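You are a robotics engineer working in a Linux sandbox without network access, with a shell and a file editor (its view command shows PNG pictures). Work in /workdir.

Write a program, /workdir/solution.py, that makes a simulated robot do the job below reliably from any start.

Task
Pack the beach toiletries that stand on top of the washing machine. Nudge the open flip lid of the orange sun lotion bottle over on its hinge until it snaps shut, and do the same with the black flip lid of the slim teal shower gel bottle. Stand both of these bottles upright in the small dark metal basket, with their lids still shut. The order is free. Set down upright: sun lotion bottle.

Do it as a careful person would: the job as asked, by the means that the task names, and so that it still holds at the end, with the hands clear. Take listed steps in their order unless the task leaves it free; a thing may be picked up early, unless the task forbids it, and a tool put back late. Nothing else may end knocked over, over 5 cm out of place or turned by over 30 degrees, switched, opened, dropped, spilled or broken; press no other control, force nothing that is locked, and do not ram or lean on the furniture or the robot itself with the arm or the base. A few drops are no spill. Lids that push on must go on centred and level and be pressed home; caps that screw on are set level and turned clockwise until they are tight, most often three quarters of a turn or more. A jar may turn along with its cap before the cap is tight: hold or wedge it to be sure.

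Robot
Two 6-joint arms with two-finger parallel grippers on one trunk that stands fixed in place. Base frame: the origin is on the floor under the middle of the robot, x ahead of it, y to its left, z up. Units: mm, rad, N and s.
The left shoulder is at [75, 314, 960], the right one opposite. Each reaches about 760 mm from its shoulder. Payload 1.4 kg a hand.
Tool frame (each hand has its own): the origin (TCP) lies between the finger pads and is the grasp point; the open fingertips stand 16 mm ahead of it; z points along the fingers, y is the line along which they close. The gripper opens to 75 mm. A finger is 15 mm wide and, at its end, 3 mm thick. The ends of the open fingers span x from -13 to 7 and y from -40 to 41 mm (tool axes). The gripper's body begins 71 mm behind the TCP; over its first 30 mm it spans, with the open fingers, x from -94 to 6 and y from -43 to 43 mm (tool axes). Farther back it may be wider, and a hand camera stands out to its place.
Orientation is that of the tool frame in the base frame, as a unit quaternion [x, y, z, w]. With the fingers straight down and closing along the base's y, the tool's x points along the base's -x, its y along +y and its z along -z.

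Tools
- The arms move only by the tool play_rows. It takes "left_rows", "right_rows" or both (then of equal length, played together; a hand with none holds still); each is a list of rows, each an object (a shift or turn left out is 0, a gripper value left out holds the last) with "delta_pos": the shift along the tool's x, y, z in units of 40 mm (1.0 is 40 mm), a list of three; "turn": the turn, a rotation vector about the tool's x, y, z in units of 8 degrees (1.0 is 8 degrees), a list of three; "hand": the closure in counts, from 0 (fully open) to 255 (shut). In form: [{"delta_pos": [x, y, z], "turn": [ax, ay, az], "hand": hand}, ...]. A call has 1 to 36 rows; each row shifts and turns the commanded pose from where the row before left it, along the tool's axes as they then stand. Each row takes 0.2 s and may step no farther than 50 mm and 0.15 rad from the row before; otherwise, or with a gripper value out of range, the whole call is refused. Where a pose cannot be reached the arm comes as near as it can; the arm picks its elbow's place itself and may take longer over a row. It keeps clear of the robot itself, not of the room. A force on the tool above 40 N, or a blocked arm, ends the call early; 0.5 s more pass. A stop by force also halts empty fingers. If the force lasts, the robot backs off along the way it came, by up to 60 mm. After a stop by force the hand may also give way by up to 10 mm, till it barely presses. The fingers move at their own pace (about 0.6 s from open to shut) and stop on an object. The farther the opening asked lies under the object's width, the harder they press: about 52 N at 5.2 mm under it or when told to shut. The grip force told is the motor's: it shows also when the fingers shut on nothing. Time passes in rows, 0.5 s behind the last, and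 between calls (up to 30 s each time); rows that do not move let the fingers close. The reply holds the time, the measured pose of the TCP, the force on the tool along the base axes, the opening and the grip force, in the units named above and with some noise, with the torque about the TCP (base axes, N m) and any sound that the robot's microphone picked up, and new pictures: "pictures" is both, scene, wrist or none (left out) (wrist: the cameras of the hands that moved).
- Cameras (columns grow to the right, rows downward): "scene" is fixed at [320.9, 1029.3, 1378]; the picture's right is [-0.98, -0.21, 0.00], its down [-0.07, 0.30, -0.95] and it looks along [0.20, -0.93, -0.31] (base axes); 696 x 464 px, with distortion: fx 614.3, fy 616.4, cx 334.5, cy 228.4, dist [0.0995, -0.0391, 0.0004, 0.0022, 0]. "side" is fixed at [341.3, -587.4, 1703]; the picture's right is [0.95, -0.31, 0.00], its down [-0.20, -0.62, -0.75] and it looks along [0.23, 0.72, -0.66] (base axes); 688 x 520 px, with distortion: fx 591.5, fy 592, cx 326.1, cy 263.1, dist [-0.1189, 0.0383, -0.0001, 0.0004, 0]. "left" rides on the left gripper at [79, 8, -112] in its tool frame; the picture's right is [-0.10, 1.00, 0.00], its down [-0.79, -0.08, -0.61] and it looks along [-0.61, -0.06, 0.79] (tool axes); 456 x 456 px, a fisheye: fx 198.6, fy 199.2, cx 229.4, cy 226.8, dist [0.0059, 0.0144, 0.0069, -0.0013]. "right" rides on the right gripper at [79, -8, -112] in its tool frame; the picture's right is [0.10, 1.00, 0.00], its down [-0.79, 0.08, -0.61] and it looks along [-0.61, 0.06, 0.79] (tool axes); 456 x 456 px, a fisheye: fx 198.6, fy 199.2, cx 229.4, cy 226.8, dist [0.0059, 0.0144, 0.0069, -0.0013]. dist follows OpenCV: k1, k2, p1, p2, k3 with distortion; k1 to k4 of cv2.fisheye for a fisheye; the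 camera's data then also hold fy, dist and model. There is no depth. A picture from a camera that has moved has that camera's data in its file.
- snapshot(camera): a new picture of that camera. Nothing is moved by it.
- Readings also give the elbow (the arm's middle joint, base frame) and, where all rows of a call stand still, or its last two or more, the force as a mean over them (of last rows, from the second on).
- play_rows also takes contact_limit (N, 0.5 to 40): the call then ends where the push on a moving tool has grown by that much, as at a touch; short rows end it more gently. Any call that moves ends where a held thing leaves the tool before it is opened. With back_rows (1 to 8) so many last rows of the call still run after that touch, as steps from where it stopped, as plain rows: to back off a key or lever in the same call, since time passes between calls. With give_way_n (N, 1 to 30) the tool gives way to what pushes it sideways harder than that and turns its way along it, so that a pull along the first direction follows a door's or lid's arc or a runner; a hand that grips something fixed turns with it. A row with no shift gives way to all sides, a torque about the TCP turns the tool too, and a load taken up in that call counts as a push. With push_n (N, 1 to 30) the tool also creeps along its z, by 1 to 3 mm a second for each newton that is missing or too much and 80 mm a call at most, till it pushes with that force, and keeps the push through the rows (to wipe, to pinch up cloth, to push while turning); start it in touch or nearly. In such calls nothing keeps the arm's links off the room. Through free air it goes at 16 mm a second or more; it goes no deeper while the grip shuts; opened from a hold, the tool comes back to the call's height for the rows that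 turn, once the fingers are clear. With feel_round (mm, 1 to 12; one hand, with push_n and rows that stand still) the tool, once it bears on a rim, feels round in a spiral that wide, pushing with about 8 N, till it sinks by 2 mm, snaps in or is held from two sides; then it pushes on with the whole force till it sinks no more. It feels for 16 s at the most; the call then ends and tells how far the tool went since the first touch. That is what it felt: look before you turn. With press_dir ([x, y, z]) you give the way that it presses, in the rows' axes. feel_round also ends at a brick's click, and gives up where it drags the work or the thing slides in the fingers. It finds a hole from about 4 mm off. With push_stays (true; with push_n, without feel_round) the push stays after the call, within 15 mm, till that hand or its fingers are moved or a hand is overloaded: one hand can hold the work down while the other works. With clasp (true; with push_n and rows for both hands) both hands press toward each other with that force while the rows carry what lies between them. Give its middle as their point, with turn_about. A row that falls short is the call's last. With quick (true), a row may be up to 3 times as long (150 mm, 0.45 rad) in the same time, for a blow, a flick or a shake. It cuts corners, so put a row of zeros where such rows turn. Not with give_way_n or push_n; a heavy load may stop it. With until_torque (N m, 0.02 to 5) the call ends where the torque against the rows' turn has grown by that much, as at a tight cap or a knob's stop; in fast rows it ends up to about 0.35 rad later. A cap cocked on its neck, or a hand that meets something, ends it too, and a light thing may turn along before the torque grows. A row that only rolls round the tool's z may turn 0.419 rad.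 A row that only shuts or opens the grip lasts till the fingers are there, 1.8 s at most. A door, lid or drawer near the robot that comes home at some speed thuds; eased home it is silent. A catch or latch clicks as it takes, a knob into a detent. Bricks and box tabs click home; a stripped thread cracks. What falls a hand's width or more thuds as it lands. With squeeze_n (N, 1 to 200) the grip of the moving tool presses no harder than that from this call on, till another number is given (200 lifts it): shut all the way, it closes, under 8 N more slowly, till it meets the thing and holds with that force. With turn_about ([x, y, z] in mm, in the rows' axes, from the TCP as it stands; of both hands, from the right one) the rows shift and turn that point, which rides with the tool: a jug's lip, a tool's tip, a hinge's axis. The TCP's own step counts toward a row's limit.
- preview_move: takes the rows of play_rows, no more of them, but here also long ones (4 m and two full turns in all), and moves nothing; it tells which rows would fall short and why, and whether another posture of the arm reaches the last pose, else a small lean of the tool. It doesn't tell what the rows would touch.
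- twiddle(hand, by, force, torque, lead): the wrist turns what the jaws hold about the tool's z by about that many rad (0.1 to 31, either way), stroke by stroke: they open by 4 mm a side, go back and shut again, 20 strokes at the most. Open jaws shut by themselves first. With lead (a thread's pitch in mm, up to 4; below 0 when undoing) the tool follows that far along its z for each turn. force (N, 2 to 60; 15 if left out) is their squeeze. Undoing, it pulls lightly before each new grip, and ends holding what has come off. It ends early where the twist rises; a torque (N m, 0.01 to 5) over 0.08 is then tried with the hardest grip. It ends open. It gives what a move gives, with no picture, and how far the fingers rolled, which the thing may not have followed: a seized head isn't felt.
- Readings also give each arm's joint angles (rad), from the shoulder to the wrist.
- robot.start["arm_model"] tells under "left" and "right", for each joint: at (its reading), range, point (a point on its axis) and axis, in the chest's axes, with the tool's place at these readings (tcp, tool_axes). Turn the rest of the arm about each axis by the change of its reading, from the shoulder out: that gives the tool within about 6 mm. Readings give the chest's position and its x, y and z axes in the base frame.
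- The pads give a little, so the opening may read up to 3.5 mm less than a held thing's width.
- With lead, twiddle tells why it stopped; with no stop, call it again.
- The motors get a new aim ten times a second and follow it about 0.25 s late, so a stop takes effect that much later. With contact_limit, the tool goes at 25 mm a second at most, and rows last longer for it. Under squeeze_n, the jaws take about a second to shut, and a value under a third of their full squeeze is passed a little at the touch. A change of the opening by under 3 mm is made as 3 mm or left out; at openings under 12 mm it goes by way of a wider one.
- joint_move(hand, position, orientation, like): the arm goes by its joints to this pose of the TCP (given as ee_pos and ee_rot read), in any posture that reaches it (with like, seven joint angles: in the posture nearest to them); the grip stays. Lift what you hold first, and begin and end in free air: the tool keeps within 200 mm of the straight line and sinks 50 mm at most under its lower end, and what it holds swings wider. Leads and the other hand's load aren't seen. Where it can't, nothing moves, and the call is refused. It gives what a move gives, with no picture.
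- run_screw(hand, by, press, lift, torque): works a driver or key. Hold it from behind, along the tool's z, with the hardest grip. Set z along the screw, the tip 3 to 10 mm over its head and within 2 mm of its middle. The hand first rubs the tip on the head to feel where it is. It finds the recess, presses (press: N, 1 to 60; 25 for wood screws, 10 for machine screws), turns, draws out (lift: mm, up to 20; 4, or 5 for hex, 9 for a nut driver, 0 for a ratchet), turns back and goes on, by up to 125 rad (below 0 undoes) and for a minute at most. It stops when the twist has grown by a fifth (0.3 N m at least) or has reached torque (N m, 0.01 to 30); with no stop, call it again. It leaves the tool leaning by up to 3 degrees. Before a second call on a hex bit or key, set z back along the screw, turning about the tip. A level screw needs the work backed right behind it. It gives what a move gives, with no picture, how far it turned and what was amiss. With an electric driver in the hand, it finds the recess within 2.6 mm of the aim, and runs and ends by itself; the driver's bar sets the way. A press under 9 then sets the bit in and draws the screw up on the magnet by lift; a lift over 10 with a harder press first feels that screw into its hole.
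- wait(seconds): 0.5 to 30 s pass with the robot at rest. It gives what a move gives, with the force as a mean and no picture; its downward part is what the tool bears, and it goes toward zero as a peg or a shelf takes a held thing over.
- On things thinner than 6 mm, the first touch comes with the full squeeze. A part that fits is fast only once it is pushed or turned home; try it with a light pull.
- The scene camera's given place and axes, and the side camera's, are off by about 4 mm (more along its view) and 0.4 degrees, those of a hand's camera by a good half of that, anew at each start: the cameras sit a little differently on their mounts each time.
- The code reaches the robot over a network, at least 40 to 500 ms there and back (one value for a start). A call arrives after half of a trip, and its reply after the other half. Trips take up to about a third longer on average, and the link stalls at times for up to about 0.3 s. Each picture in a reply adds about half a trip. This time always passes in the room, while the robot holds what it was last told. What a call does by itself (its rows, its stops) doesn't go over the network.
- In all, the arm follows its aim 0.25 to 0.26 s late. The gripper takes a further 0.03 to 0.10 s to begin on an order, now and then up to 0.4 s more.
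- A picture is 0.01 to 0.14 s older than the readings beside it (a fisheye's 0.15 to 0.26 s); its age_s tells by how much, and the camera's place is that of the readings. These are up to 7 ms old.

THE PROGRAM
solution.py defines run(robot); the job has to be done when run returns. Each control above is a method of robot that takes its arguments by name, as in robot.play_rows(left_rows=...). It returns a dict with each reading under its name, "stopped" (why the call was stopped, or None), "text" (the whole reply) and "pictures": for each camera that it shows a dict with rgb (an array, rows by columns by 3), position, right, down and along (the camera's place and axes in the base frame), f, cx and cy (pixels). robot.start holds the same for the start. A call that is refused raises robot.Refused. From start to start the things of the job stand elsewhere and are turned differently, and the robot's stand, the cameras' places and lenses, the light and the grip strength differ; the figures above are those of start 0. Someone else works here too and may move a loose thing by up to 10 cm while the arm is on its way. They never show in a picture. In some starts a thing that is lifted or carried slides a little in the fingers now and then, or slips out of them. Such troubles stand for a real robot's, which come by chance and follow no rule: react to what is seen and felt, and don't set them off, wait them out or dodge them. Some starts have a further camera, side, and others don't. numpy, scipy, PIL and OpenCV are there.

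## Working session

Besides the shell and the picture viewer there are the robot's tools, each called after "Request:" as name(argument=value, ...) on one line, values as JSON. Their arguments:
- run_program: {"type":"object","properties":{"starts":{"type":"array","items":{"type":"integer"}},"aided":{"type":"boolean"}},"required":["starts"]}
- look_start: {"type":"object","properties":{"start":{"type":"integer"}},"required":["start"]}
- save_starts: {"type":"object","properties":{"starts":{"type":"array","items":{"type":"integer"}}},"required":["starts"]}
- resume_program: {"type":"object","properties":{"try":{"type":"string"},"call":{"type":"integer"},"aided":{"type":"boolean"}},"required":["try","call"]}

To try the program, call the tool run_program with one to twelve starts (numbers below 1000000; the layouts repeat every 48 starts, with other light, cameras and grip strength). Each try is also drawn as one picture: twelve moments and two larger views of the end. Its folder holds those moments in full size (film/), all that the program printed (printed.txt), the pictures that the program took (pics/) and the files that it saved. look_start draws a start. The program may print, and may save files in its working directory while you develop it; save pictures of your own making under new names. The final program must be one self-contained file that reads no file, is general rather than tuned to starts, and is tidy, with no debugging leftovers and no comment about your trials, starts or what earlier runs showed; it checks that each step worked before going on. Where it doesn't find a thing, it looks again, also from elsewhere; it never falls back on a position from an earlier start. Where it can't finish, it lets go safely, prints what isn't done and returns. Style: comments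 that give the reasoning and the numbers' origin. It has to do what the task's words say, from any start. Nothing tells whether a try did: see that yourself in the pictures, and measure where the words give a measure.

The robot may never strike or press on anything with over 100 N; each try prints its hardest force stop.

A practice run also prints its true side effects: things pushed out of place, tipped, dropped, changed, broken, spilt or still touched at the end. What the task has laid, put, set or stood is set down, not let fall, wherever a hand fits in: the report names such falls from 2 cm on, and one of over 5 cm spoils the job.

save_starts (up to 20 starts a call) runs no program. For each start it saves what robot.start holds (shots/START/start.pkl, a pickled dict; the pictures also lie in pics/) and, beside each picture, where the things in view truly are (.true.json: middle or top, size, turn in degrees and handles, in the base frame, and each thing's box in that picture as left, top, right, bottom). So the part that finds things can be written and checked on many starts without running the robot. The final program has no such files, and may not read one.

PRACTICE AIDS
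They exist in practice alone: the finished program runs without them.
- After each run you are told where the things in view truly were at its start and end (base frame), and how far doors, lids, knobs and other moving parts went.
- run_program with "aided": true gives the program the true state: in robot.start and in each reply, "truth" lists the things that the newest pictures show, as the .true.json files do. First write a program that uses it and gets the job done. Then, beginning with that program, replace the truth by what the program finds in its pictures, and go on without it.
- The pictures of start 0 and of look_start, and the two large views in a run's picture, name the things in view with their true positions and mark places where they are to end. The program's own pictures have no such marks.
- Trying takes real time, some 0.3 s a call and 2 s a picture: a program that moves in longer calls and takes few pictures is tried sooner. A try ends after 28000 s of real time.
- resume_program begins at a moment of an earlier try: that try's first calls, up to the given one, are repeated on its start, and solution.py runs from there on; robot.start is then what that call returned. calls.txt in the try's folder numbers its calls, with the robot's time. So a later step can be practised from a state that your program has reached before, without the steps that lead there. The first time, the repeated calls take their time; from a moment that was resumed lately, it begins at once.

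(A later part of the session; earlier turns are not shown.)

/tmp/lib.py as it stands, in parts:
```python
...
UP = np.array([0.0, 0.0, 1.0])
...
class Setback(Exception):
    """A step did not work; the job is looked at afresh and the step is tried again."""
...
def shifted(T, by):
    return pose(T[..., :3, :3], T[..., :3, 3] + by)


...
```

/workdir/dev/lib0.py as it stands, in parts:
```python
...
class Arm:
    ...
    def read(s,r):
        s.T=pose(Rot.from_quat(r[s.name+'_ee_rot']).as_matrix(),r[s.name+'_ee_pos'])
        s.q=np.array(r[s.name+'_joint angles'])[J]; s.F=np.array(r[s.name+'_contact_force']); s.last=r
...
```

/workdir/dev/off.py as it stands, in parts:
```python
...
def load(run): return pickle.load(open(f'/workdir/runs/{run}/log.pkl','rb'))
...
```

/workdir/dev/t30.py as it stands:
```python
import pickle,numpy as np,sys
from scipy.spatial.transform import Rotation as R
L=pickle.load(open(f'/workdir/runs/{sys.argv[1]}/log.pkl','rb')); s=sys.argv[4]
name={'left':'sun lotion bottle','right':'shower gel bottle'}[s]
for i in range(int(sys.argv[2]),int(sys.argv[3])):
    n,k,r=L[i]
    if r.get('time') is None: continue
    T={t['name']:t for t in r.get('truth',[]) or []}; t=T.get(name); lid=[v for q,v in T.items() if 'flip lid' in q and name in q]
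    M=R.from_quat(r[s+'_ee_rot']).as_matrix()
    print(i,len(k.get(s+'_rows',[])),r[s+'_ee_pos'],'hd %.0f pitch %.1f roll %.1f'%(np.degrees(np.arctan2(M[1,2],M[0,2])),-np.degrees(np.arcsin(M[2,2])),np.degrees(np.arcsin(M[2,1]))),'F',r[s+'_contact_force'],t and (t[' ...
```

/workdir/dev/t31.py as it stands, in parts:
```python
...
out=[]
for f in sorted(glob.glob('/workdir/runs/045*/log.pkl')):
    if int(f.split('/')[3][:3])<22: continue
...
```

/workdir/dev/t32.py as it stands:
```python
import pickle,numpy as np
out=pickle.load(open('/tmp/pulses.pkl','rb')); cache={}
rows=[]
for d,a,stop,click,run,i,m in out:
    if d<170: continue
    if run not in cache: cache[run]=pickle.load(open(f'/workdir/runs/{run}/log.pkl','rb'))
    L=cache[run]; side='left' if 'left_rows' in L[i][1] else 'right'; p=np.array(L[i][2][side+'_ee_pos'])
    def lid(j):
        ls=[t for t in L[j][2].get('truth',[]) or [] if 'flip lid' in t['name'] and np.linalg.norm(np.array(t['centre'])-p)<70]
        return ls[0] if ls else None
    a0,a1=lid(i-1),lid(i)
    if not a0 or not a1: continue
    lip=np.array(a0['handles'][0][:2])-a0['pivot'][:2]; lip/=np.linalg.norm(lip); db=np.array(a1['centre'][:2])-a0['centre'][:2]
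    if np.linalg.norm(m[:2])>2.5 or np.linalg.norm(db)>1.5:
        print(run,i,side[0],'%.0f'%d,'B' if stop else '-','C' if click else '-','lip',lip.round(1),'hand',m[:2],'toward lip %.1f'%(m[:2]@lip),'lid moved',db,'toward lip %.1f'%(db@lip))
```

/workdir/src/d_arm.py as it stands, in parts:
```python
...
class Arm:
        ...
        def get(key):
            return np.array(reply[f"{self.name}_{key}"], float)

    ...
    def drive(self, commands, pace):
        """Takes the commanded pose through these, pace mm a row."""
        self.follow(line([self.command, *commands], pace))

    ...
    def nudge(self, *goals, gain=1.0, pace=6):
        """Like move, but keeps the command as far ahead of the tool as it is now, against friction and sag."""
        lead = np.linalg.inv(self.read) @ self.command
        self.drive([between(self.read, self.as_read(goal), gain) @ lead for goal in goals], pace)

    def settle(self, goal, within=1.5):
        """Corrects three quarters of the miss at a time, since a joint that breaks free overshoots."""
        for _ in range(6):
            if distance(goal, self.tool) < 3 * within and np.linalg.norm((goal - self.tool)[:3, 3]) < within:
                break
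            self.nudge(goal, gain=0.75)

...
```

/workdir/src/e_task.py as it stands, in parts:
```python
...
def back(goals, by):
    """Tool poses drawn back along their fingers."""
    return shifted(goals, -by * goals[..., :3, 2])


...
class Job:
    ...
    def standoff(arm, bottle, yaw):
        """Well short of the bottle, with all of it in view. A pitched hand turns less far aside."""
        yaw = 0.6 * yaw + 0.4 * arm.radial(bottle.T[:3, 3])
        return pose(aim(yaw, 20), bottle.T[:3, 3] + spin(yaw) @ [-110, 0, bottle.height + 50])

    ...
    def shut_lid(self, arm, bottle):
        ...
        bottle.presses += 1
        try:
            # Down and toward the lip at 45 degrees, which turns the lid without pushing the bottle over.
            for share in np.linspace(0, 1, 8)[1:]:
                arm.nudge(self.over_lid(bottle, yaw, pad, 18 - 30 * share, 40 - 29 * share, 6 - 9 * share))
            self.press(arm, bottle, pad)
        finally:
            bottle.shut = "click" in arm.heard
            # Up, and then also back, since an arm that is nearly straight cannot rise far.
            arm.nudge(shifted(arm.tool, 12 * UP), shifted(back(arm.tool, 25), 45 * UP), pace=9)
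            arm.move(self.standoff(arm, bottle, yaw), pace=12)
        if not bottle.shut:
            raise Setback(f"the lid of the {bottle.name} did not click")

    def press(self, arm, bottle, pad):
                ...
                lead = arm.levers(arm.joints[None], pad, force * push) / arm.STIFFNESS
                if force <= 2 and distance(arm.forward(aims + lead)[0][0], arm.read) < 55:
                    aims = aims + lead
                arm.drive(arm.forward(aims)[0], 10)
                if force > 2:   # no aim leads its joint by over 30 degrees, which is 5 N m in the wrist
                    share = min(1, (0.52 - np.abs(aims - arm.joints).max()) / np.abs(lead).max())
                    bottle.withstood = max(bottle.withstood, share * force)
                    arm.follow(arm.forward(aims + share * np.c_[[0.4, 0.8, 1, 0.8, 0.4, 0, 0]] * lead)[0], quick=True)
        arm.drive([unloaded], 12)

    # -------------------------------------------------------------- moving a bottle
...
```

Request:
run_program(starts=[24,104,128,130,98,102,105,3], aided=true)

```text
start 24: the program ran to its end; ended at 426 s after 337 calls; force stops 0; side effects: none; picture: runs/047_start24/film.png
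truly, at the start (base frame, mm): orange sun lotion bottle flip lid middle [689.0, 283.0, 1016.0], turned to 80.0 degrees (shut 0.0, open 150.0); teal shower gel bottle flip lid middle [636.0, -246.0, 1036.0], turned to 80.0 degrees (shut 0.0, open 150.0); sun lotion bottle middle [697.0, 295.0, 926.0], turned 148.0 degrees; top basket top [651.0, 70.0, 854.0], turned 83.0 degrees; shower gel bottle middle [647.0, -236.0, 936.0], turned 132.0 degrees; washing machine start button middle [544.0, -225.0, 760.0], slid to -0.0 (shut 0.0, open 2.0); tumble dryer water tank middle [598.0, -412.0, 768.0], slid to 0.0 (shut 0.0, open 200.0); washing machine power button middle [544.0, -120.0, 760.0], slid to -0.0 (shut 0.0, open 2.0); washing machine soap drawer middle [627.0, 216.0, 770.0], slid to 0.0 (shut 0.0, open 200.0); washing machine program dial middle [536.0, 35.0, 776.0], turned to 0.0 degrees (shut 0.0, open 315.0); tumble dryer program dial middle [516.0, -595.0, 776.0], turned to 0.0 degrees (shut 0.0, open 315.0); wire basket middle [651.0, 70.0, 902.0], turned 83.0 degrees; laundry liquid bottle middle [830.0, 200.0, 950.0], turned -90.0 degrees
truly, at the end (base frame, mm): orange sun lotion bottle flip lid middle [617.0, 104.0, 1010.0], turned to -0.0 degrees (shut 0.0, open 150.0); teal shower gel bottle flip lid middle [626.0, 34.0, 1030.0], turned to -0.0 degrees (shut 0.0, open 150.0); sun lotion bottle middle [617.0, 104.0, 930.0], turned 146.0 degrees; top basket top [651.0, 70.0, 854.0], turned 83.0 degrees; shower gel bottle middle [626.0, 33.0, 940.0], turned -168.0 degrees; washing machine start button middle [544.0, -225.0, 760.0], slid to -0.0 (shut 0.0, open 2.0); wire basket middle [651.0, 70.0, 902.0], turned 83.0 degrees; washing machine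 soap drawer middle [627.0, 216.0, 770.0], slid to 0.0 (shut 0.0, open 200.0); washing machine power button middle [544.0, -120.0, 760.0], slid to -0.0 (shut 0.0, open 2.0); washing machine program dial middle [536.0, 35.0, 776.0], turned to 0.0 degrees (shut 0.0, open 315.0); laundry liquid bottle cap middle [830.0, 200.0, 1043.0], turned -90.0 degrees; tumble dryer water tank middle [598.0, -412.0, 768.0], slid to 0.0 (shut 0.0, open 200.0)
truly, parts that move: orange sun lotion bottle flip lid turns from 0 (shut) to 150 (open) degrees: 80 at the start, -0 to 80 on the way, -0 at the end; teal shower gel bottle flip lid turns from 0 (shut) to 150 (open) degrees: 80 at the start, -0 to 80 on the way, -0 at the end; washing machine start button slides from 0 (shut) to 2 (open) mm: -0 at the start, -0 to -0 on the way, -0 at the end; tumble dryer water tank slides from 0 (shut) to 200 (open) mm: 0 at the start, 0 to 0 on the way, 0 at the end; washing machine power button slides from 0 (shut) to 2 (open) mm: -0 at the start, -0 to -0 on the way, -0 at the end; washing machine soap drawer slides from 0 (shut) to 200 (open) mm: 0 at the start, 0 to 0 on the way, 0 at the end; washing machine program dial turns from 0 (shut) to 315 (open) degrees: 0 at the start, 0 to 0 on the way, 0 at the end; tumble dryer program dial turns from 0 (shut) to 315 (open) degrees: 0 at the start, 0 to 0 on the way, 0 at the end
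Done: both bottles stand shut in the basket.

start 104: the program ran to its end; ended at 382 s after 342 calls; force stops 0; side effects: none; picture: runs/047_start104/film.png
truly, at the start (base frame, mm): orange sun lotion bottle flip lid middle [669.0, 246.0, 1016.0], turned to 80.0 degrees (shut 0.0, open 150.0); teal shower gel bottle flip lid middle [713.0, -167.0, 1036.0], turned to 80.0 degrees (shut 0.0, open 150.0); sun lotion bottle middle [674.0, 232.0, 926.0], turned 21.0 degrees; top basket top [590.0, 16.0, 854.0], turned 97.0 degrees; shower gel bottle middle [700.0, -161.0, 936.0], turned -116.0 degrees; washing machine start button middle [494.0, -275.0, 760.0], slid to -0.0 (shut 0.0, open 2.0); washing machine power button middle [494.0, -170.0, 760.0], slid to -0.0 (shut 0.0, open 2.0); tumble dryer water tank middle [548.0, -462.0, 768.0], slid to 0.0 (shut 0.0, open 200.0); washing machine soap drawer middle [577.0, 166.0, 770.0], slid to 0.0 (shut 0.0, open 200.0); washing machine program dial middle [486.0, -15.0, 776.0], turned to 0.0 degrees (shut 0.0, open 315.0); wire basket middle [590.0, 16.0, 902.0], turned 97.0 degrees; tumble dryer program dial middle [466.0, -645.0, 776.0], turned to 0.0 degrees (shut 0.0, open 315.0); laundry liquid bottle middle [780.0, 150.0, 950.0], turned -90.0 degrees; laundry liquid bottle cap middle [780.0, 150.0, 1043.0], turned -90.0 degrees
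truly, at the end (base frame, mm): orange sun lotion bottle flip lid middle [560.0, 48.0, 1010.0], turned to -0.0 degrees (shut 0.0, open 150.0); teal shower gel bottle flip lid middle [543.0, -17.0, 1030.0], turned to -0.0 degrees (shut 0.0, open 150.0); sun lotion bottle middle [560.0, 48.0, 930.0], turned -17.0 degrees; top basket top [590.0, 16.0, 854.0], turned 97.0 degrees; shower gel bottle middle [543.0, -17.0, 940.0], turned -148.0 degrees; washing machine start button middle [494.0, -275.0, 760.0], slid to -0.0 (shut 0.0, open 2.0); washing machine power button middle [494.0, -170.0, 760.0], slid to -0.0 (shut 0.0, open 2.0); laundry liquid bottle cap middle [780.0, 150.0, 1043.0], turned -90.0 degrees; wire basket middle [590.0, 16.0, 902.0], turned 97.0 degrees; washing machine program dial middle [486.0, -15.0, 776.0], turned to 0.0 degrees (shut 0.0, open 315.0); tumble dryer water tank middle [548.0, -462.0, 768.0], slid to 0.0 (shut 0.0, open 200.0); washing machine soap drawer middle [577.0, 166.0, 770.0], slid to 0.0 (shut 0.0, open 200.0)
truly, parts that move: orange sun lotion bottle flip lid turns from 0 (shut) to 150 (open) degrees: 80 at the start, -0 to 80 on the way, -0 at the end; teal shower gel bottle flip lid turns from 0 (shut) to 150 (open) degrees: 80 at the start, -0 to 81.4 on the way, -0 at the end; washing machine start button slides from 0 (shut) to 2 (open) mm: -0 at the start, -0 to -0 on the way, -0 at the end; washing machine power button slides from 0 (shut) to 2 (open) mm: -0 at the start, -0 to -0 on the way, -0 at the end; tumble dryer water tank slides from 0 (shut) to 200 (open) mm: 0 at the start, 0 to 0 on the way, 0 at the end; washing machine soap drawer slides from 0 (shut) to 200 (open) mm: 0 at the start, 0 to 0 on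 the way, 0 at the end; washing machine program dial turns from 0 (shut) to 315 (open) degrees: 0 at the start, 0 to 0 on the way, 0 at the end; tumble dryer program dial turns from 0 (shut) to 315 (open) degrees: 0 at the start, 0 to 0 on the way, 0 at the end
Done: both bottles stand shut in the basket.

start 128: the program ran to its end; ended at 407 s after 394 calls; force stops 0; side effects: none; picture: runs/047_start128/film.png
truly, at the start (base frame, mm): orange sun lotion bottle flip lid middle [661.0, 211.0, 1016.0], turned to 80.0 degrees (shut 0.0, open 150.0); teal shower gel bottle flip lid middle [652.0, -154.0, 1036.0], turned to 80.0 degrees (shut 0.0, open 150.0); sun lotion bottle middle [647.0, 214.0, 926.0], turned -102.0 degrees; top basket top [685.0, -21.0, 854.0], turned -90.0 degrees; shower gel bottle middle [653.0, -140.0, 936.0], turned 175.0 degrees; washing machine start button middle [544.0, -275.0, 760.0], slid to -0.0 (shut 0.0, open 2.0); washing machine power button middle [544.0, -170.0, 760.0], slid to -0.0 (shut 0.0, open 2.0); tumble dryer water tank middle [598.0, -462.0, 768.0], slid to 0.0 (shut 0.0, open 200.0); washing machine soap drawer middle [627.0, 166.0, 770.0], slid to 0.0 (shut 0.0, open 200.0); washing machine program dial middle [536.0, -15.0, 776.0], turned to 0.0 degrees (shut 0.0, open 315.0); tumble dryer program dial middle [516.0, -645.0, 776.0], turned to 0.0 degrees (shut 0.0, open 315.0); wire basket middle [685.0, -22.0, 902.0], turned -90.0 degrees
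truly, at the end (base frame, mm): orange sun lotion bottle flip lid middle [721.0, 6.0, 1010.0], turned to -0.0 degrees (shut 0.0, open 150.0); teal shower gel bottle flip lid middle [624.0, -49.0, 1030.0], turned to -0.0 degrees (shut 0.0, open 150.0); sun lotion bottle middle [721.0, 6.0, 930.0], turned 176.0 degrees; top basket top [684.0, -21.0, 854.0], turned -90.0 degrees; shower gel bottle middle [624.0, -49.0, 940.0], turned -110.0 degrees; washing machine start button middle [544.0, -275.0, 760.0], slid to -0.0 (shut 0.0, open 2.0); washing machine power button middle [544.0, -170.0, 760.0], slid to -0.0 (shut 0.0, open 2.0); washing machine soap drawer middle [627.0, 166.0, 770.0], slid to 0.0 (shut 0.0, open 200.0)
truly, parts that move: orange sun lotion bottle flip lid turns from 0 (shut) to 150 (open) degrees: 80 at the start, -0 to 80 on the way, -0 at the end; teal shower gel bottle flip lid turns from 0 (shut) to 150 (open) degrees: 80 at the start, -0 to 80 on the way, -0 at the end; washing machine start button slides from 0 (shut) to 2 (open) mm: -0 at the start, -0 to -0 on the way, -0 at the end; washing machine power button slides from 0 (shut) to 2 (open) mm: -0 at the start, -0 to -0 on the way, -0 at the end; tumble dryer water tank slides from 0 (shut) to 200 (open) mm: 0 at the start, 0 to 0 on the way, 0 at the end; washing machine soap drawer slides from 0 (shut) to 200 (open) mm: 0 at the start, 0 to 0 on the way, 0 at the end; washing machine program dial turns from 0 (shut) to 315 (open) degrees: 0 at the start, 0 to 0 on the way, 0 at the end; tumble dryer program dial turns from 0 (shut) to 315 (open) degrees: 0 at the start, 0 to 0 on the way, 0 at the end
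Setback: the lid of the sun lotion bottle did not click.
Done: both bottles stand shut in the basket.

start 130: the program ran to its end; ended at 293 s after 268 calls; force stops 0; side effects: sun lotion bottle tipped; picture: runs/047_start130/film.png
truly, at the start (base frame, mm): orange sun lotion bottle flip lid middle [737.0, 231.0, 1016.0], turned to 80.0 degrees (shut 0.0, open 150.0); teal shower gel bottle flip lid middle [604.0, -275.0, 1036.0], turned to 80.0 degrees (shut 0.0, open 150.0); sun lotion bottle middle [738.0, 246.0, 926.0], turned 177.0 degrees; top basket top [611.0, -83.0, 854.0], turned 84.0 degrees; shower gel bottle middle [591.0, -282.0, 936.0], turned -61.0 degrees; washing machine start button middle [494.0, -275.0, 760.0], slid to -0.0 (shut 0.0, open 2.0); washing machine power button middle [494.0, -170.0, 760.0], slid to -0.0 (shut 0.0, open 2.0); tumble dryer water tank middle [548.0, -462.0, 768.0], slid to 0.0 (shut 0.0, open 200.0); washing machine soap drawer middle [577.0, 166.0, 770.0], slid to 0.0 (shut 0.0, open 200.0); wire basket middle [611.0, -83.0, 902.0], turned 84.0 degrees; washing machine program dial middle [486.0, -15.0, 776.0], turned to 0.0 degrees (shut 0.0, open 315.0); tumble dryer program dial middle [466.0, -645.0, 776.0], turned to 0.0 degrees (shut 0.0, open 315.0); laundry liquid bottle middle [780.0, 150.0, 950.0], turned -90.0 degrees; laundry liquid bottle cap middle [780.0, 150.0, 1043.0], turned -90.0 degrees
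truly, at the end (base frame, mm): orange sun lotion bottle flip lid middle [722.0, 410.0, 881.0], turned to 8.1 degrees (shut 0.0, open 150.0); teal shower gel bottle flip lid middle [584.0, -119.0, 1030.0], turned to -0.0 degrees (shut 0.0, open 150.0); sun lotion bottle middle [730.0, 329.0, 873.0], turned -174.0 degrees; top basket top [611.0, -83.0, 854.0], turned 84.0 degrees; shower gel bottle middle [584.0, -119.0, 940.0], turned 3.0 degrees; washing machine start button middle [494.0, -275.0, 760.0], slid to -0.0 (shut 0.0, open 2.0); wire basket middle [611.0, -83.0, 902.0], turned 84.0 degrees; washing machine power button middle [494.0, -170.0, 760.0], slid to -0.0 (shut 0.0, open 2.0); laundry liquid bottle cap middle [780.0, 150.0, 1043.0], turned -90.0 degrees; washing machine soap drawer middle [577.0, 166.0, 770.0], slid to 0.0 (shut 0.0, open 200.0); washing machine program dial middle [486.0, -15.0, 776.0], turned to 0.0 degrees (shut 0.0, open 315.0); tumble dryer water tank middle [548.0, -462.0, 768.0], slid to 0.0 (shut 0.0, open 200.0)
truly, parts that move: orange sun lotion bottle flip lid turns from 0 (shut) to 150 (open) degrees: 80 at the start, 7.4 to 80 on the way, 8.1 at the end; teal shower gel bottle flip lid turns from 0 (shut) to 150 (open) degrees: 80 at the start, -0 to 80 on the way, -0 at the end; washing machine start button slides from 0 (shut) to 2 (open) mm: -0 at the start, -0 to -0 on the way, -0 at the end; washing machine power button slides from 0 (shut) to 2 (open) mm: -0 at the start, -0 to -0 on the way, -0 at the end; tumble dryer water tank slides from 0 (shut) to 200 (open) mm: 0 at the start, 0 to 0 on the way, 0 at the end; washing machine soap drawer slides from 0 (shut) to 200 (open) mm: 0 at the start, 0 to 0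 on the way, 0 at the end; washing machine program dial turns from 0 (shut) to 315 (open) degrees: 0 at the start, 0 to 0 on the way, 0 at the end; tumble dryer program dial turns from 0 (shut) to 315 (open) degrees: 0 at the start, 0 to 0 on the way, 0 at the end
Setback: the lid of the sun lotion bottle did not click.
Not done: the lid of the sun lotion bottle is not known to be shut; the sun lotion bottle does not stand in the basket.

start 98: the program ran to its end; ended at 372 s after 317 calls; force stops 0; side effects: none; picture: runs/047_start98/film.png
truly, at the start (base frame, mm): orange sun lotion bottle flip lid middle [684.0, 334.0, 1016.0], turned to 80.0 degrees (shut 0.0, open 150.0); teal shower gel bottle flip lid middle [571.0, -141.0, 1036.0], turned to 80.0 degrees (shut 0.0, open 150.0); sun lotion bottle middle [682.0, 348.0, 926.0], turned -174.0 degrees; top basket top [592.0, 96.0, 854.0], turned -143.0 degrees; shower gel bottle middle [584.0, -135.0, 936.0], turned 113.0 degrees; washing machine start button middle [494.0, -175.0, 760.0], slid to -0.0 (shut 0.0, open 2.0); tumble dryer water tank middle [548.0, -362.0, 768.0], slid to 0.0 (shut 0.0, open 200.0); washing machine soap drawer middle [577.0, 266.0, 770.0], slid to 0.0 (shut 0.0, open 200.0); washing machine program dial middle [486.0, 85.0, 776.0], turned to 0.0 degrees (shut 0.0, open 315.0); tumble dryer program dial middle [466.0, -545.0, 776.0], turned to 0.0 degrees (shut 0.0, open 315.0); washing machine power button middle [494.0, -70.0, 760.0], slid to -0.0 (shut 0.0, open 2.0); wire basket middle [592.0, 96.0, 902.0], turned -143.0 degrees; laundry liquid bottle middle [780.0, 250.0, 950.0], turned -90.0 degrees; laundry liquid bottle cap middle [780.0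, 250.0, 1043.0], turned -90.0 degrees; t-shirt middle [767.0, -504.0, 880.0], its own corners [[713.0, -349.0, 858.0], [829.0, -342.0, 855.0], [685.0, -449.0, 856.0], [851.0, -446.0, 861.0]], 26% lying open; tumble dryer power button middle [474.0, -700.0, 760.0], slid to -0.0 (shut 0.0, open 2.0)
truly, at the end (base frame, mm): orange sun lotion bottle flip lid middle [586.0, 162.0, 1010.0], turned to -0.0 degrees (shut 0.0, open 150.0); teal shower gel bottle flip lid middle [618.0, 60.0, 1030.0], turned to -0.0 degrees (shut 0.0, open 150.0); sun lotion bottle middle [586.0, 161.0, 930.0], turned -154.0 degrees; top basket top [592.0, 96.0, 854.0], turned -143.0 degrees; shower gel bottle middle [618.0, 60.0, 940.0], turned -144.0 degrees; wire basket middle [592.0, 96.0, 902.0], turned -143.0 degrees; washing machine start button middle [494.0, -175.0, 760.0], slid to -0.0 (shut 0.0, open 2.0); laundry liquid bottle cap middle [780.0, 250.0, 1043.0], turned -90.0 degrees; tumble dryer water tank middle [548.0, -362.0, 768.0], slid to 0.0 (shut 0.0, open 200.0); washing machine program dial middle [486.0, 85.0, 776.0], turned to 0.0 degrees (shut 0.0, open 315.0); washing machine soap drawer middle [577.0, 266.0, 770.0], slid to 0.0 (shut 0.0, open 200.0); fabric conditioner bottle cap middle [780.0, 110.0, 1043.0], turned -90.0 degrees; washing machine power button middle [494.0, -70.0, 760.0], slid to -0.0 (shut 0.0, open 2.0); laundry liquid bottle middle [780.0, 250.0, 950.0], turned -90.0 degrees
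truly, parts that move: orange sun lotion bottle flip lid turns from 0 (shut) to 150 (open) degrees: 80 at the start, -0 to 80 on the way, -0 at the end; teal shower gel bottle flip lid turns from 0 (shut) to 150 (open) degrees: 80 at the start, -0 to 80 on the way, -0 at the end; washing machine start button slides from 0 (shut) to 2 (open) mm: -0 at the start, -0 to -0 on the way, -0 at the end; tumble dryer water tank slides from 0 (shut) to 200 (open) mm: 0 at the start, 0 to 0 on the way, 0 at the end; washing machine soap drawer slides from 0 (shut) to 200 (open) mm: 0 at the start, 0 to 0 on the way, 0 at the end; washing machine program dial turns from 0 (shut) to 315 (open) degrees: 0 at the start, 0 to 0 on the way, 0 at the end; tumble dryer program dial turns from 0 (shut) to 315 (open) degrees: 0 at the start, 0 to 0 on the way, 0 at the end; washing machine power button slides from 0 (shut) to 2 (open) mm: -0 at the start, -0 to -0 on the way, -0 at the end
Done: both bottles stand shut in the basket.

start 102: the program ran to its end; ended at 389 s after 331 calls; force stops 0; side effects: none; picture: runs/047_start102/film.png
truly, at the start (base frame, mm): orange sun lotion bottle flip lid middle [680.0, 243.0, 1016.0], turned to 80.0 degrees (shut 0.0, open 150.0); teal shower gel bottle flip lid middle [685.0, -201.0, 1036.0], turned to 80.0 degrees (shut 0.0, open 150.0); sun lotion bottle middle [668.0, 235.0, 926.0], turned -55.0 degrees; top basket top [590.0, 47.0, 854.0], turned 73.0 degrees; shower gel bottle middle [693.0, -189.0, 936.0], turned 147.0 degrees; tumble dryer water tank middle [548.0, -362.0, 768.0], slid to 0.0 (shut 0.0, open 200.0); washing machine start button middle [494.0, -175.0, 760.0], slid to -0.0 (shut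 0.0, open 2.0); washing machine soap drawer middle [577.0, 266.0, 770.0], slid to 0.0 (shut 0.0, open 200.0); washing machine program dial middle [486.0, 85.0, 776.0], turned to 0.0 degrees (shut 0.0, open 315.0); tumble dryer program dial middle [466.0, -545.0, 776.0], turned to 0.0 degrees (shut 0.0, open 315.0); washing machine power button middle [494.0, -70.0, 760.0], slid to -0.0 (shut 0.0, open 2.0); wire basket middle [590.0, 47.0, 902.0], turned 73.0 degrees; laundry liquid bottle middle [780.0, 250.0, 950.0], turned -90.0 degrees; laundry liquid bottle cap middle [780.0, 250.0, 1043.0], turned -90.0 degrees; t-shirt middle [767.0, -504.0, 880.0], its own corners [[713.0, -349.0, 858.0], [829.0, -342.0, 855.0], [685.0, -449.0, 856.0], [851.0, -446.0, 861.0]], 26% lying open; tumble dryer power button middle [474.0, -700.0, 760.0], slid to -0.0 (shut 0.0, open 2.0)
truly, at the end (base frame, mm): orange sun lotion bottle flip lid middle [567.0, 62.0, 1010.0], turned to -0.0 degrees (shut 0.0, open 150.0); teal shower gel bottle flip lid middle [641.0, 6.0, 1030.0], turned to -0.0 degrees (shut 0.0, open 150.0); sun lotion bottle middle [567.0, 63.0, 930.0], turned -29.0 degrees; top basket top [590.0, 47.0, 854.0], turned 73.0 degrees; shower gel bottle middle [641.0, 6.0, 940.0], turned -127.0 degrees; laundry liquid bottle cap middle [780.0, 250.0, 1043.0], turned -90.0 degrees; wire basket middle [590.0, 47.0, 902.0], turned 73.0 degrees; washing machine soap drawer middle [577.0, 266.0, 770.0], slid to 0.0 (shut 0.0, open 200.0); washing machine program dial middle [486.0, 85.0, 776.0], turned to 0.0 degrees (shut 0.0, open 315.0); washing machine start button middle [494.0, -175.0, 760.0], slid to -0.0 (shut 0.0, open 2.0); tumble dryer water tank middle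 [548.0, -362.0, 768.0], slid to 0.0 (shut 0.0, open 200.0); fabric conditioner bottle cap middle [780.0, 110.0, 1043.0], turned -90.0 degrees; laundry liquid bottle middle [780.0, 250.0, 950.0], turned -90.0 degrees; washing machine power button middle [494.0, -70.0, 760.0], slid to -0.0 (shut 0.0, open 2.0); fabric conditioner bottle middle [780.0, 110.0, 950.0], turned -90.0 degrees
truly, parts that move: orange sun lotion bottle flip lid turns from 0 (shut) to 150 (open) degrees: 80 at the start, -0 to 80 on the way, -0 at the end; teal shower gel bottle flip lid turns from 0 (shut) to 150 (open) degrees: 80 at the start, -0 to 80 on the way, -0 at the end; tumble dryer water tank slides from 0 (shut) to 200 (open) mm: 0 at the start, 0 to 0 on the way, 0 at the end; washing machine start button slides from 0 (shut) to 2 (open) mm: -0 at the start, -0 to -0 on the way, -0 at the end; washing machine soap drawer slides from 0 (shut) to 200 (open) mm: 0 at the start, 0 to 0 on the way, 0 at the end; washing machine program dial turns from 0 (shut) to 315 (open) degrees: 0 at the start, 0 to 0 on the way, 0 at the end; tumble dryer program dial turns from 0 (shut) to 315 (open) degrees: 0 at the start, 0 to 0 on the way, 0 at the end; washing machine power button slides from 0 (shut) to 2 (open) mm: -0 at the start, -0 to -0 on the way, -0 at the end
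Done: both bottles stand shut in the basket.

start 105: the program ran to its end; ended at 314 s after 306 calls; force stops 0; side effects: none; picture: runs/047_start105/film.png
truly, at the start (base frame, mm): orange sun lotion bottle flip lid middle [620.0, 327.0, 1016.0], turned to 80.0 degrees (shut 0.0, open 150.0); teal shower gel bottle flip lid middle [695.0, -119.0, 1036.0], turned to 80.0 degrees (shut 0.0, open 150.0); sun lotion bottle middle [630.0, 337.0, 926.0], turned 134.0 degrees; top basket top [595.0, 124.0, 854.0], turned -107.0 degrees; shower gel bottle middle [709.0, -123.0, 936.0], turned 73.0 degrees; tumble dryer water tank middle [548.0, -362.0, 768.0], slid to 0.0 (shut 0.0, open 200.0); washing machine start button middle [494.0, -175.0, 760.0], slid to -0.0 (shut 0.0, open 2.0); washing machine soap drawer middle [577.0, 266.0, 770.0], slid to 0.0 (shut 0.0, open 200.0); washing machine program dial middle [486.0, 85.0, 776.0], turned to 0.0 degrees (shut 0.0, open 315.0); wire basket middle [595.0, 124.0, 902.0], turned -107.0 degrees; tumble dryer program dial middle [466.0, -545.0, 776.0], turned to 0.0 degrees (shut 0.0, open 315.0); washing machine power button middle [494.0, -70.0, 760.0], slid to -0.0 (shut 0.0, open 2.0); laundry liquid bottle middle [780.0, 250.0, 950.0], turned -90.0 degrees; t-shirt middle [767.0, -504.0, 880.0], its own corners [[713.0, -349.0, 858.0], [829.0, -342.0, 855.0], [685.0, -449.0, 856.0], [851.0, -446.0, 861.0]], 26% lying open; laundry liquid bottle cap middle [780.0, 250.0, 1043.0], turned -90.0 degrees; tumble dryer power button middle [474.0, -700.0, 760.0], slid to -0.0 (shut 0.0, open 2.0)
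truly, at the end (base frame, mm): orange sun lotion bottle flip lid middle [635.0, 150.0, 1010.0], turned to -0.0 degrees (shut 0.0, open 150.0); teal shower gel bottle flip lid middle [598.0, 98.0, 1030.0], turned to -0.0 degrees (shut 0.0, open 150.0); sun lotion bottle middle [635.0, 150.0, 930.0], turned 160.0 degrees; top basket top [595.0, 124.0, 854.0], turned -107.0 degrees; shower gel bottle middle [598.0, 97.0, 940.0], turned 107.0 degrees; wire basket middle [595.0, 124.0, 902.0], turned -107.0 degrees; washing machine start button middle [494.0, -175.0, 760.0], slid to -0.0 (shut 0.0, open 2.0); laundry liquid bottle cap middle [780.0, 250.0, 1043.0], turned -90.0 degrees; tumble dryer water tank middle [548.0, -362.0, 768.0], slid to 0.0 (shut 0.0, open 200.0); washing machine soap drawer middle [577.0, 266.0, 770.0], slid to 0.0 (shut 0.0, open 200.0); washing machine program dial middle [486.0, 85.0, 776.0], turned to 0.0 degrees (shut 0.0, open 315.0); fabric conditioner bottle cap middle [780.0, 110.0, 1043.0], turned -90.0 degrees; washing machine power button middle [494.0, -70.0, 760.0], slid to -0.0 (shut 0.0, open 2.0); laundry liquid bottle middle [780.0, 250.0, 950.0], turned -90.0 degrees
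truly, parts that move: orange sun lotion bottle flip lid turns from 0 (shut) to 150 (open) degrees: 80 at the start, -0 to 80 on the way, -0 at the end; teal shower gel bottle flip lid turns from 0 (shut) to 150 (open) degrees: 80 at the start, -0 to 80 on the way, -0 at the end; tumble dryer water tank slides from 0 (shut) to 200 (open) mm: 0 at the start, 0 to 0 on the way, 0 at the end; washing machine start button slides from 0 (shut) to 2 (open) mm: -0 at the start, -0 to -0 on the way, -0 at the end; washing machine soap drawer slides from 0 (shut) to 200 (open) mm: 0 at the start, 0 to 0 on the way, 0 at the end; washing machine program dial turns from 0 (shut) to 315 (open) degrees: 0 at the start, 0 to 0 on the way, 0 at the end; tumble dryer program dial turns from 0 (shut) to 315 (open) degrees: 0 at the start, 0 to 0 on the way, 0 at the end; washing machine power button slides from 0 (shut) to 2 (open) mm: -0 at the start, -0 to -0 on the way, -0 at the end
Done: both bottles stand shut in the basket.

start 3: the program ran to its end; ended at 508 s after 322 calls; force stops 0; side effects: none; picture: runs/047_start3/film.png
truly, at the start (base frame, mm): orange sun lotion bottle flip lid middle [549.0, 301.0, 1016.0], turned to 80.0 degrees (shut 0.0, open 150.0); teal shower gel bottle flip lid middle [531.0, -118.0, 1036.0], turned to 80.0 degrees (shut 0.0, open 150.0); sun lotion bottle middle [562.0, 295.0, 926.0], turned 67.0 degrees; top basket top [587.0, 99.0, 854.0], turned 112.0 degrees; shower gel bottle middle [517.0, -117.0, 936.0], turned -93.0 degrees; tumble dryer water tank middle [548.0, -362.0, 768.0], slid to 0.0 (shut 0.0, open 200.0); washing machine start button middle [494.0, -175.0, 760.0], slid to -0.0 (shut 0.0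, open 2.0); tumble dryer program dial middle [466.0, -545.0, 776.0], turned to 0.0 degrees (shut 0.0, open 315.0); washing machine power button middle [494.0, -70.0, 760.0], slid to -0.0 (shut 0.0, open 2.0); washing machine soap drawer middle [577.0, 266.0, 770.0], slid to 0.0 (shut 0.0, open 200.0); washing machine program dial middle [486.0, 85.0, 776.0], turned to 0.0 degrees (shut 0.0, open 315.0); wire basket middle [587.0, 99.0, 902.0], turned 112.0 degrees; t-shirt middle [767.0, -504.0, 880.0], its own corners [[713.0, -349.0, 858.0], [829.0, -342.0, 855.0], [685.0, -449.0, 856.0], [851.0, -446.0, 861.0]], 26% lying open; tumble dryer power button middle [474.0, -700.0, 760.0], slid to -0.0 (shut 0.0, open 2.0)
truly, at the end (base frame, mm): orange sun lotion bottle flip lid middle [641.0, 142.0, 1010.0], turned to -0.0 degrees (shut 0.0, open 150.0); teal shower gel bottle flip lid middle [551.0, 65.0, 1030.0], turned to -0.0 degrees (shut 0.0, open 150.0); sun lotion bottle middle [641.0, 142.0, 930.0], turned -45.0 degrees; top basket top [587.0, 99.0, 854.0], turned 112.0 degrees; shower gel bottle middle [551.0, 65.0, 940.0], turned -88.0 degrees; wire basket middle [587.0, 99.0, 902.0], turned 112.0 degrees; laundry liquid bottle cap middle [780.0, 250.0, 1043.0], turned -90.0 degrees; washing machine start button middle [494.0, -175.0, 760.0], slid to -0.0 (shut 0.0, open 2.0); tumble dryer water tank middle [548.0, -362.0, 768.0], slid to 0.0 (shut 0.0, open 200.0); washing machine soap drawer middle [577.0, 266.0, 770.0], slid to 0.0 (shut 0.0, open 200.0); washing machine program dial middle [486.0, 85.0, 776.0], turned to 0.0 degrees (shut 0.0, open 315.0); fabric conditioner bottle cap middle [780.0, 110.0, 1043.0], turned -90.0 degrees; washing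 machine power button middle [494.0, -70.0, 760.0], slid to -0.0 (shut 0.0, open 2.0); laundry liquid bottle middle [780.0, 250.0, 950.0], turned -90.0 degrees
truly, parts that move: orange sun lotion bottle flip lid turns from 0 (shut) to 150 (open) degrees: 80 at the start, -0 to 80 on the way, -0 at the end; teal shower gel bottle flip lid turns from 0 (shut) to 150 (open) degrees: 80 at the start, -0 to 80 on the way, -0 at the end; tumble dryer water tank slides from 0 (shut) to 200 (open) mm: 0 at the start, 0 to 0 on the way, 0 at the end; washing machine start button slides from 0 (shut) to 2 (open) mm: -0 at the start, -0 to -0 on the way, -0 at the end; tumble dryer program dial turns from 0 (shut) to 315 (open) degrees: 0 at the start, 0 to 0 on the way, 0 at the end; washing machine power button slides from 0 (shut) to 2 (open) mm: -0 at the start, -0 to -0 on the way, -0 at the end; washing machine soap drawer slides from 0 (shut) to 200 (open) mm: 0 at the start, 0 to 0 on the way, 0 at the end; washing machine program dial turns from 0 (shut) to 315 (open) degrees: 0 at the start, 0 to 0 on the way, 0 at the end
Done: both bottles stand shut in the basket.
```

```bash
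cd /workdir; sed -i "s#runs/045\*/log.pkl#runs/047*/log.pkl#" dev/t31.py; python3 dev/t31.py | head -24; python3 dev/t32.py; grep -h "press [0-9]\|press plan\|\*\*" runs/047_start130/detail.txt | cut -c1-100 | head -14;  python3 dev/t30.py 047_start130 30 50 left
```

```text
313 0.89 row 5ked (hand on s False 047_start130 44 [ 0.4 -2.8  5.6]
299 0.84  False 047_start130 42 [ 1.5 -1.1  0.2]
287 0.84  True 047_start104 87 [ 3.2 -3.3 -2.5]
265 0.94 row 5ked (hand on s True 047_start128 86 [-1.   1.2  2.6]
248 0.77 row 5ked (hand on s True 047_start24 45 [ 1.8 -0.8  1.4]
248 0.80 row 5ked (hand on s True 047_start98 43 [-1.2 -0.7 -2.3]
245 0.69  False 047_start130 40 [-1.3  0.9  0. ]
244 0.87 row 5ked (hand on s False 047_start128 46 [-1.6  0.1  0.3]
238 0.81 row 5ked (hand on s True 047_start102 47 [-0.2  0.5 -1.1]
235 0.68  False 047_start104 85 [-1.8  1.6  0.5]
214 0.82 row 5ked (hand on s True 047_start3 43 [-1.2  3.  -1. ]
212 0.67  False 047_start24 43 [-1.2  0.  -0.3]
210 0.66  False 047_start98 41 [ 1.1 -0.5 -0.1]
208 0.73  False 047_start128 44 [0.  0.3 0. ]
203 0.69  False 047_start102 45 [-0.5  0.1  0. ]
198 0.62  True 047_start102 85 [-0.1 -0.8 -3.3]
187 0.50  False 047_start130 38 [0.4 1.  0. ]
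183 0.50  True 047_start105 74 [ 0.9 -0.4 -2.8]
182 0.70  False 047_start3 41 [-0.5  1.1 -0.2]
180 0.51  False 047_start104 83 [-0.1 -0.3  0. ]
176 0.62  False 047_start128 42 [-0.4 -0.2  0. ]
176 0.56  True 047_start104 43 [ 0.1  1.8 -1.7]
175 0.67  True 047_start130 104 [-1.3  0.3 -2.9]
175 0.56  True 047_start128 128 [-0.5 -2.2 -2.8]
047_start130 44 l 313 B - lip [0. 1.] hand [ 0.4 -2.8] toward lip -2.8 lid moved [-2. -1.] toward lip -1.1
047_start104 87 r 287 - C lip [-0.9  0.4] hand [ 3.2 -3.3] toward lip -4.3 lid moved [ 4. -4.] toward lip -5.3
047_start128 86 l 265 B C lip [-1.   0.2] hand [-1.   1.2] toward lip 1.2 lid moved [ 8. -2.] toward lip -8.2
047_start130 40 l 245 - - lip [0. 1.] hand [-1.3  0.9] toward lip 0.9 lid moved [-2.  0.] toward lip -0.1
047_start128 46 l 244 B - lip [-1.   0.2] hand [-1.6  0.1] toward lip 1.6 lid moved [2. 0.] toward lip -2.0
047_start104 85 r 235 - - lip [-0.9  0.4] hand [-1.8  1.6] toward lip 2.3 lid moved [-2.  2.] toward lip 2.7
047_start3 43 l 214 B C lip [ 0.9 -0.4] hand [-1.2  3. ] toward lip -2.3 lid moved [1. 0.] toward lip 0.9
047_start104 43 l 176 - C lip [ 0.4 -0.9] hand [0.1 1.8] toward lip -1.6 lid moved [0. 2.] toward lip -1.9
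047_start128 128 r 175 - C lip [0.1 1. ] hand [-0.5 -2.2] toward lip -2.2 lid moved [-1. -3.] toward lip -3.1
10 press plan 1.0 195.6 -20.0 -28.0
30 press 2 [0.0, 0.0, 0.0, 0.0, 0.0, 0.0] [-0.01, 0.02, 0.01, 0.0, -0.0, 0.01]
31 press 2 [0.0, -0.6, 0.6, 1.36, 0.85, -0.01] [-0.0, 0.03, 0.01, 0.06, -0.0, 0.0]
32 press 2 [-0.1, -0.5, 1.1, 0.68, 0.42, -0.01] [-0.0, 0.03, 0.02, 0.06, -0.0, 0.0]
33 press 1 [-0.1, -0.4, 0.9, 0.61, 0.15, -0.07] [-0.0, 0.03, 0.01, 0.06, 0.0, 0.0]
34 press 6 [0.0, -0.2, 1.4, 0.89, 0.09, 0.2] [-0.0, 0.04, 0.02, 0.08, 0.0, -0.0]
36 press 11 [-0.2, -0.5, 1.8, -0.25, -1.1, 0.55] [-0.0, 0.04, 0.03, 0.07, 0.0, 0.0]
38 press 16 [-0.6, -1.0, 1.5, -0.59, 2.46, 0.01] [-0.0, 0.04, 0.01, 0.09, 0.0, 0.01]
40 press 21 [0.9, -1.0, 1.6, -0.77, 0.47, -0.33] [0.0, 0.04, 0.01, 0.09, 0.0, 0.01]
42 press 26 [-0.7, 0.4, 1.6, -0.42, 0.68, 0.01] [-0.0, 0.04, 0.02, 0.08, -0.0, 0.01]
44 **  {'stopped in row 5 (left hand)': 'the arm was blocked (hand on something outside); the comman
72 press plan 1.0 105.14 -60.0 -28.0
90 press 2 [0.0, 0.0, 0.0, 0.0, 0.0, 0.0] [-0.01, -0.01, -0.0, 0.02, -0.01, 0.02]
91 press 2 [-0.3, -0.3, 1.0, -1.76, 2.05, -0.81] [-0.0, 0.01, 0.0, 0.04, -0.01, -0.0]
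30 2 [764.9, 241.6, 1022.3] hd -26 pitch 1.2 roll -0.2 F [0.5, -0.7, 3.2] ([738.0, 247.0, 926.0], 1) (8.0, [738.0, 247.0, 1008.0]) 
31 3 [764.9, 242.2, 1021.7] hd -26 pitch 0.8 roll -0.4 F [6.7, -0.4, 3.4] ([738.0, 247.0, 926.0], 1) (7.7, [739.0, 248.0, 1008.0]) 
32 1 [765.0, 242.1, 1021.2] hd -26 pitch 1.0 roll -0.3 F [-5.7, -0.2, 3.3] ([738.0, 247.0, 926.0], 1) (7.6, [738.0, 248.0, 1008.0]) 
33 1 [765.0, 242.0, 1021.4] hd -26 pitch 1.1 roll -0.3 F [-4.0, -1.7, 2.9] ([738.0, 247.0, 926.0], 1) (7.6, [739.0, 248.0, 1008.0]) 
34 2 [764.9, 241.8, 1020.9] hd -26 pitch 1.1 roll -0.4 F [1.0, 0.1, 5.4] ([738.0, 247.0, 926.0], 1) (7.5, [738.0, 248.0, 1008.0]) 
35 1 [764.9, 241.8, 1020.9] hd -26 pitch 1.0 roll -0.4 F [0.6, -0.5, 4.2] ([738.0, 247.0, 926.0], 1) (7.5, [738.0, 248.0, 1008.0]) 
36 7 [765.1, 242.1, 1020.5] hd -26 pitch 1.5 roll -0.3 F [-8.5, 0.2, 2.7] ([738.0, 247.0, 926.0], 1) (7.6, [738.0, 248.0, 1008.0]) 
37 1 [765.1, 241.6, 1020.8] hd -26 pitch 1.4 roll -0.3 F [-2.0, 0.3, 4.3] ([738.0, 247.0, 926.0], 1) (7.6, [739.0, 249.0, 1008.0]) 
38 7 [765.5, 242.6, 1020.8] hd -26 pitch 0.6 roll 0.3 F [-1.1, -0.2, 4.0] ([738.0, 247.0, 926.0], 1) (7.4, [739.0, 248.0, 1008.0]) 
39 1 [765.3, 241.7, 1020.7] hd -26 pitch 0.6 roll 0.3 F [-4.3, 0.0, 2.3] ([738.0, 247.0, 926.0], 1) (7.5, [739.0, 248.0, 1008.0]) 
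40 7 [764.0, 242.6, 1020.7] hd -26 pitch 1.2 roll 0.1 F [-5.3, -1.0, 2.9] ([738.0, 247.0, 926.0], 1) (7.5, [737.0, 248.0, 1008.0]) 
41 1 [764.1, 242.3, 1020.5] hd -26 pitch 1.5 roll -0.1 F [-6.0, -0.1, 3.0] ([738.0, 247.0, 926.0], 1) (7.5, [738.0, 248.0, 1008.0]) 
42 7 [765.6, 241.2, 1020.7] hd -26 pitch 1.1 roll -0.0 F [-8.2, -0.4, 3.1] ([738.0, 247.0, 926.0], 1) (7.5, [739.0, 247.0, 1008.0]) 
43 1 [765.6, 241.2, 1020.7] hd -26 pitch 1.1 roll 0.1 F [-9.1, -0.1, 3.5] ([738.0, 247.0, 926.0], 1) (7.5, [739.0, 247.0, 1008.0]) 
44 7 [766.0, 238.4, 1026.3] hd -26 pitch -0.7 roll 1.5 F [-11.8, 0.4, 1.9] ([737.0, 246.0, 926.0], 0) (8.1, [737.0, 246.0, 1008.0]) 
45 3 [766.0, 243.0, 1021.4] hd -26 pitch 1.2 roll -0.4 F [-2.4, -1.1, 2.4] ([737.0, 247.0, 926.0], 0) (7.6, [736.0, 247.0, 1008.0]) 
46 7 [745.5, 254.2, 1025.8] hd -26 pitch 6.8 roll -3.4 F [5.5, 0.1, -0.8] ([726.0, 253.0, 928.0], 8) (8.0, [716.0, 258.0, 1009.0]) 
47 10 [636.3, 276.1, 1035.8] hd -19 pitch 24.5 roll -0.5 F [-1.0, 1.3, -1.7] ([730.0, 329.0, 873.0], 84) (8.1, [722.0, 410.0, 881.0]) 
48 10 [410.8, 261.3, 1139.7] hd -23 pitch 39.6 roll -1.1 F [-1.9, 0.5, -4.2] ([730.0, 329.0, 873.0], 84) (8.1, [722.0, 410.0, 881.0]) 
49 0 [410.7, 261.2, 1139.8] hd -23 pitch 39.4 roll -1.2 F [0.1, -0.5, -2.6] ([730.0, 329.0, 873.0], 84) (8.1, [722.0, 410.0, 881.0]) 
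```

```bash
cd /workdir; python3 - <<'EOF'
p='/workdir/src/e_task.py'; s=open(p).read()
old=s[s.index('            # Up, and then also back, since'):s.index('        if not bottle.shut:\n            raise Setback(f"the lid of')]
new='''            # Straight up till the readings say so, or the pad would drag the bottle over; then also back,
            # since an arm that is nearly straight cannot rise far.
            arm.settle(shifted(arm.tool, 16 * UP), 5)
            arm.nudge(shifted(back(arm.tool, 25), 20 * UP), self.standoff(arm, bottle, yaw), pace=10)
'''
s=s.replace(old,new)
s=s.replace("        arm.drive([unloaded], 12)\n","        arm.drive([shifted(unloaded, 15 * UP)], 12)\n")
open(p,'w').write(s)
EOF
./mk.sh; cat > dev/t35.py <<'EOF'
import pickle,glob,numpy as np,sys
# after the last pulse of each press: hand rise and lid shift for the next calls
for f in sorted(glob.glob(f'/workdir/runs/{sys.argv[1]}*/log.pkl')):
    L=pickle.load(open(f,'rb')); Q=[i for i,(n,k,r) in enumerate(L) if k.get('quick')]
    for i in [i for i in Q if i+2 not in Q]:
        side='left' if 'left_rows' in L[i][1] else 'right'; p=np.array(L[i-1][2][side+'_ee_pos'])
        def lid(j): return next((np.array(t['centre'][:2]) for t in L[j][2].get('truth',[]) or [] if 'flip lid' in t['name'] and np.linalg.norm(np.array(t['centre'])-p)<90),np.array([np.nan]*2))
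        s=''
        for j in range(i,i+9):
            if side+'_rows' not in L[j][1]: break
            d=np.array(L[j][2][side+'_ee_pos'])-p; s+=' | %.0f^%.0f l%.0f'%(np.hypot(*d[:2]),d[2],np.linalg.norm(lid(j)-lid(i-1)))
            if np.hypot(*d[:2])>80: break
        print(f.split('/')[3][4:],side[0],'B' if L[i][2]['stopped'] else '-',s)
EOF
python3 dev/t35.py 047
```

```text
start102 l B  | 1^-1 l0 | 1^0 l0 | 20^25 l0 | 128^19 l0
start102 r -  | 1^-3 l1 | 1^-2 l2 | 21^26 l11 | 137^28 l12
start104 l -  | 2^-2 l2 | 1^-1 l2 | 24^23 l1 | 137^23 l1
start104 r -  | 5^-2 l6 | 3^-0 l6 | 22^35 l9 | 121^28 l9
start105 l -  | 1^-2 l1 | 1^-1 l2 | 25^26 l2 | 136^28 l2
start105 r -  | 1^-3 l1 | 1^-1 l1 | 21^31 l1 | 148^30 l1
start128 l B  | 2^0 l2 | 2^1 l1 | 25^22 l2 | 122^18 l2
start128 l B  | 2^3 l8 | 2^-2 l6 | 25^8 l4 | 125^14 l3
start128 r -  | 2^-3 l3 | 1^-0 l3 | 25^21 l3 | 131^26 l3
start130 l B  | 3^6 l2 | 2^1 l3 | 24^5 l25 | 134^15 lnan
start130 r -  | 1^-3 l1 | 2^-1 l1 | 22^34 l2 | 131^28 l2
start24 l B  | 2^1 l1 | 2^-1 l1 | 24^7 l1 | 131^16 l1
start24 r -  | 1^-2 l1 | 1^0 l1 | 25^32 l1 | 136^32 l1
start3 l B  | 3^-1 l1 | 0^-1 l2 | 26^20 l0 | 138^27 l0
start3 r -  | 1^-3 l0 | 2^-1 l1 | 25^35 l1 | 124^36 l1
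start98 l B  | 1^-2 l1 | 2^-1 l1 | 22^28 l1 | 142^22 l1
start98 r -  | 1^-2 l1 | 2^0 l2 | 21^29 l2 | 141^29 l2
```

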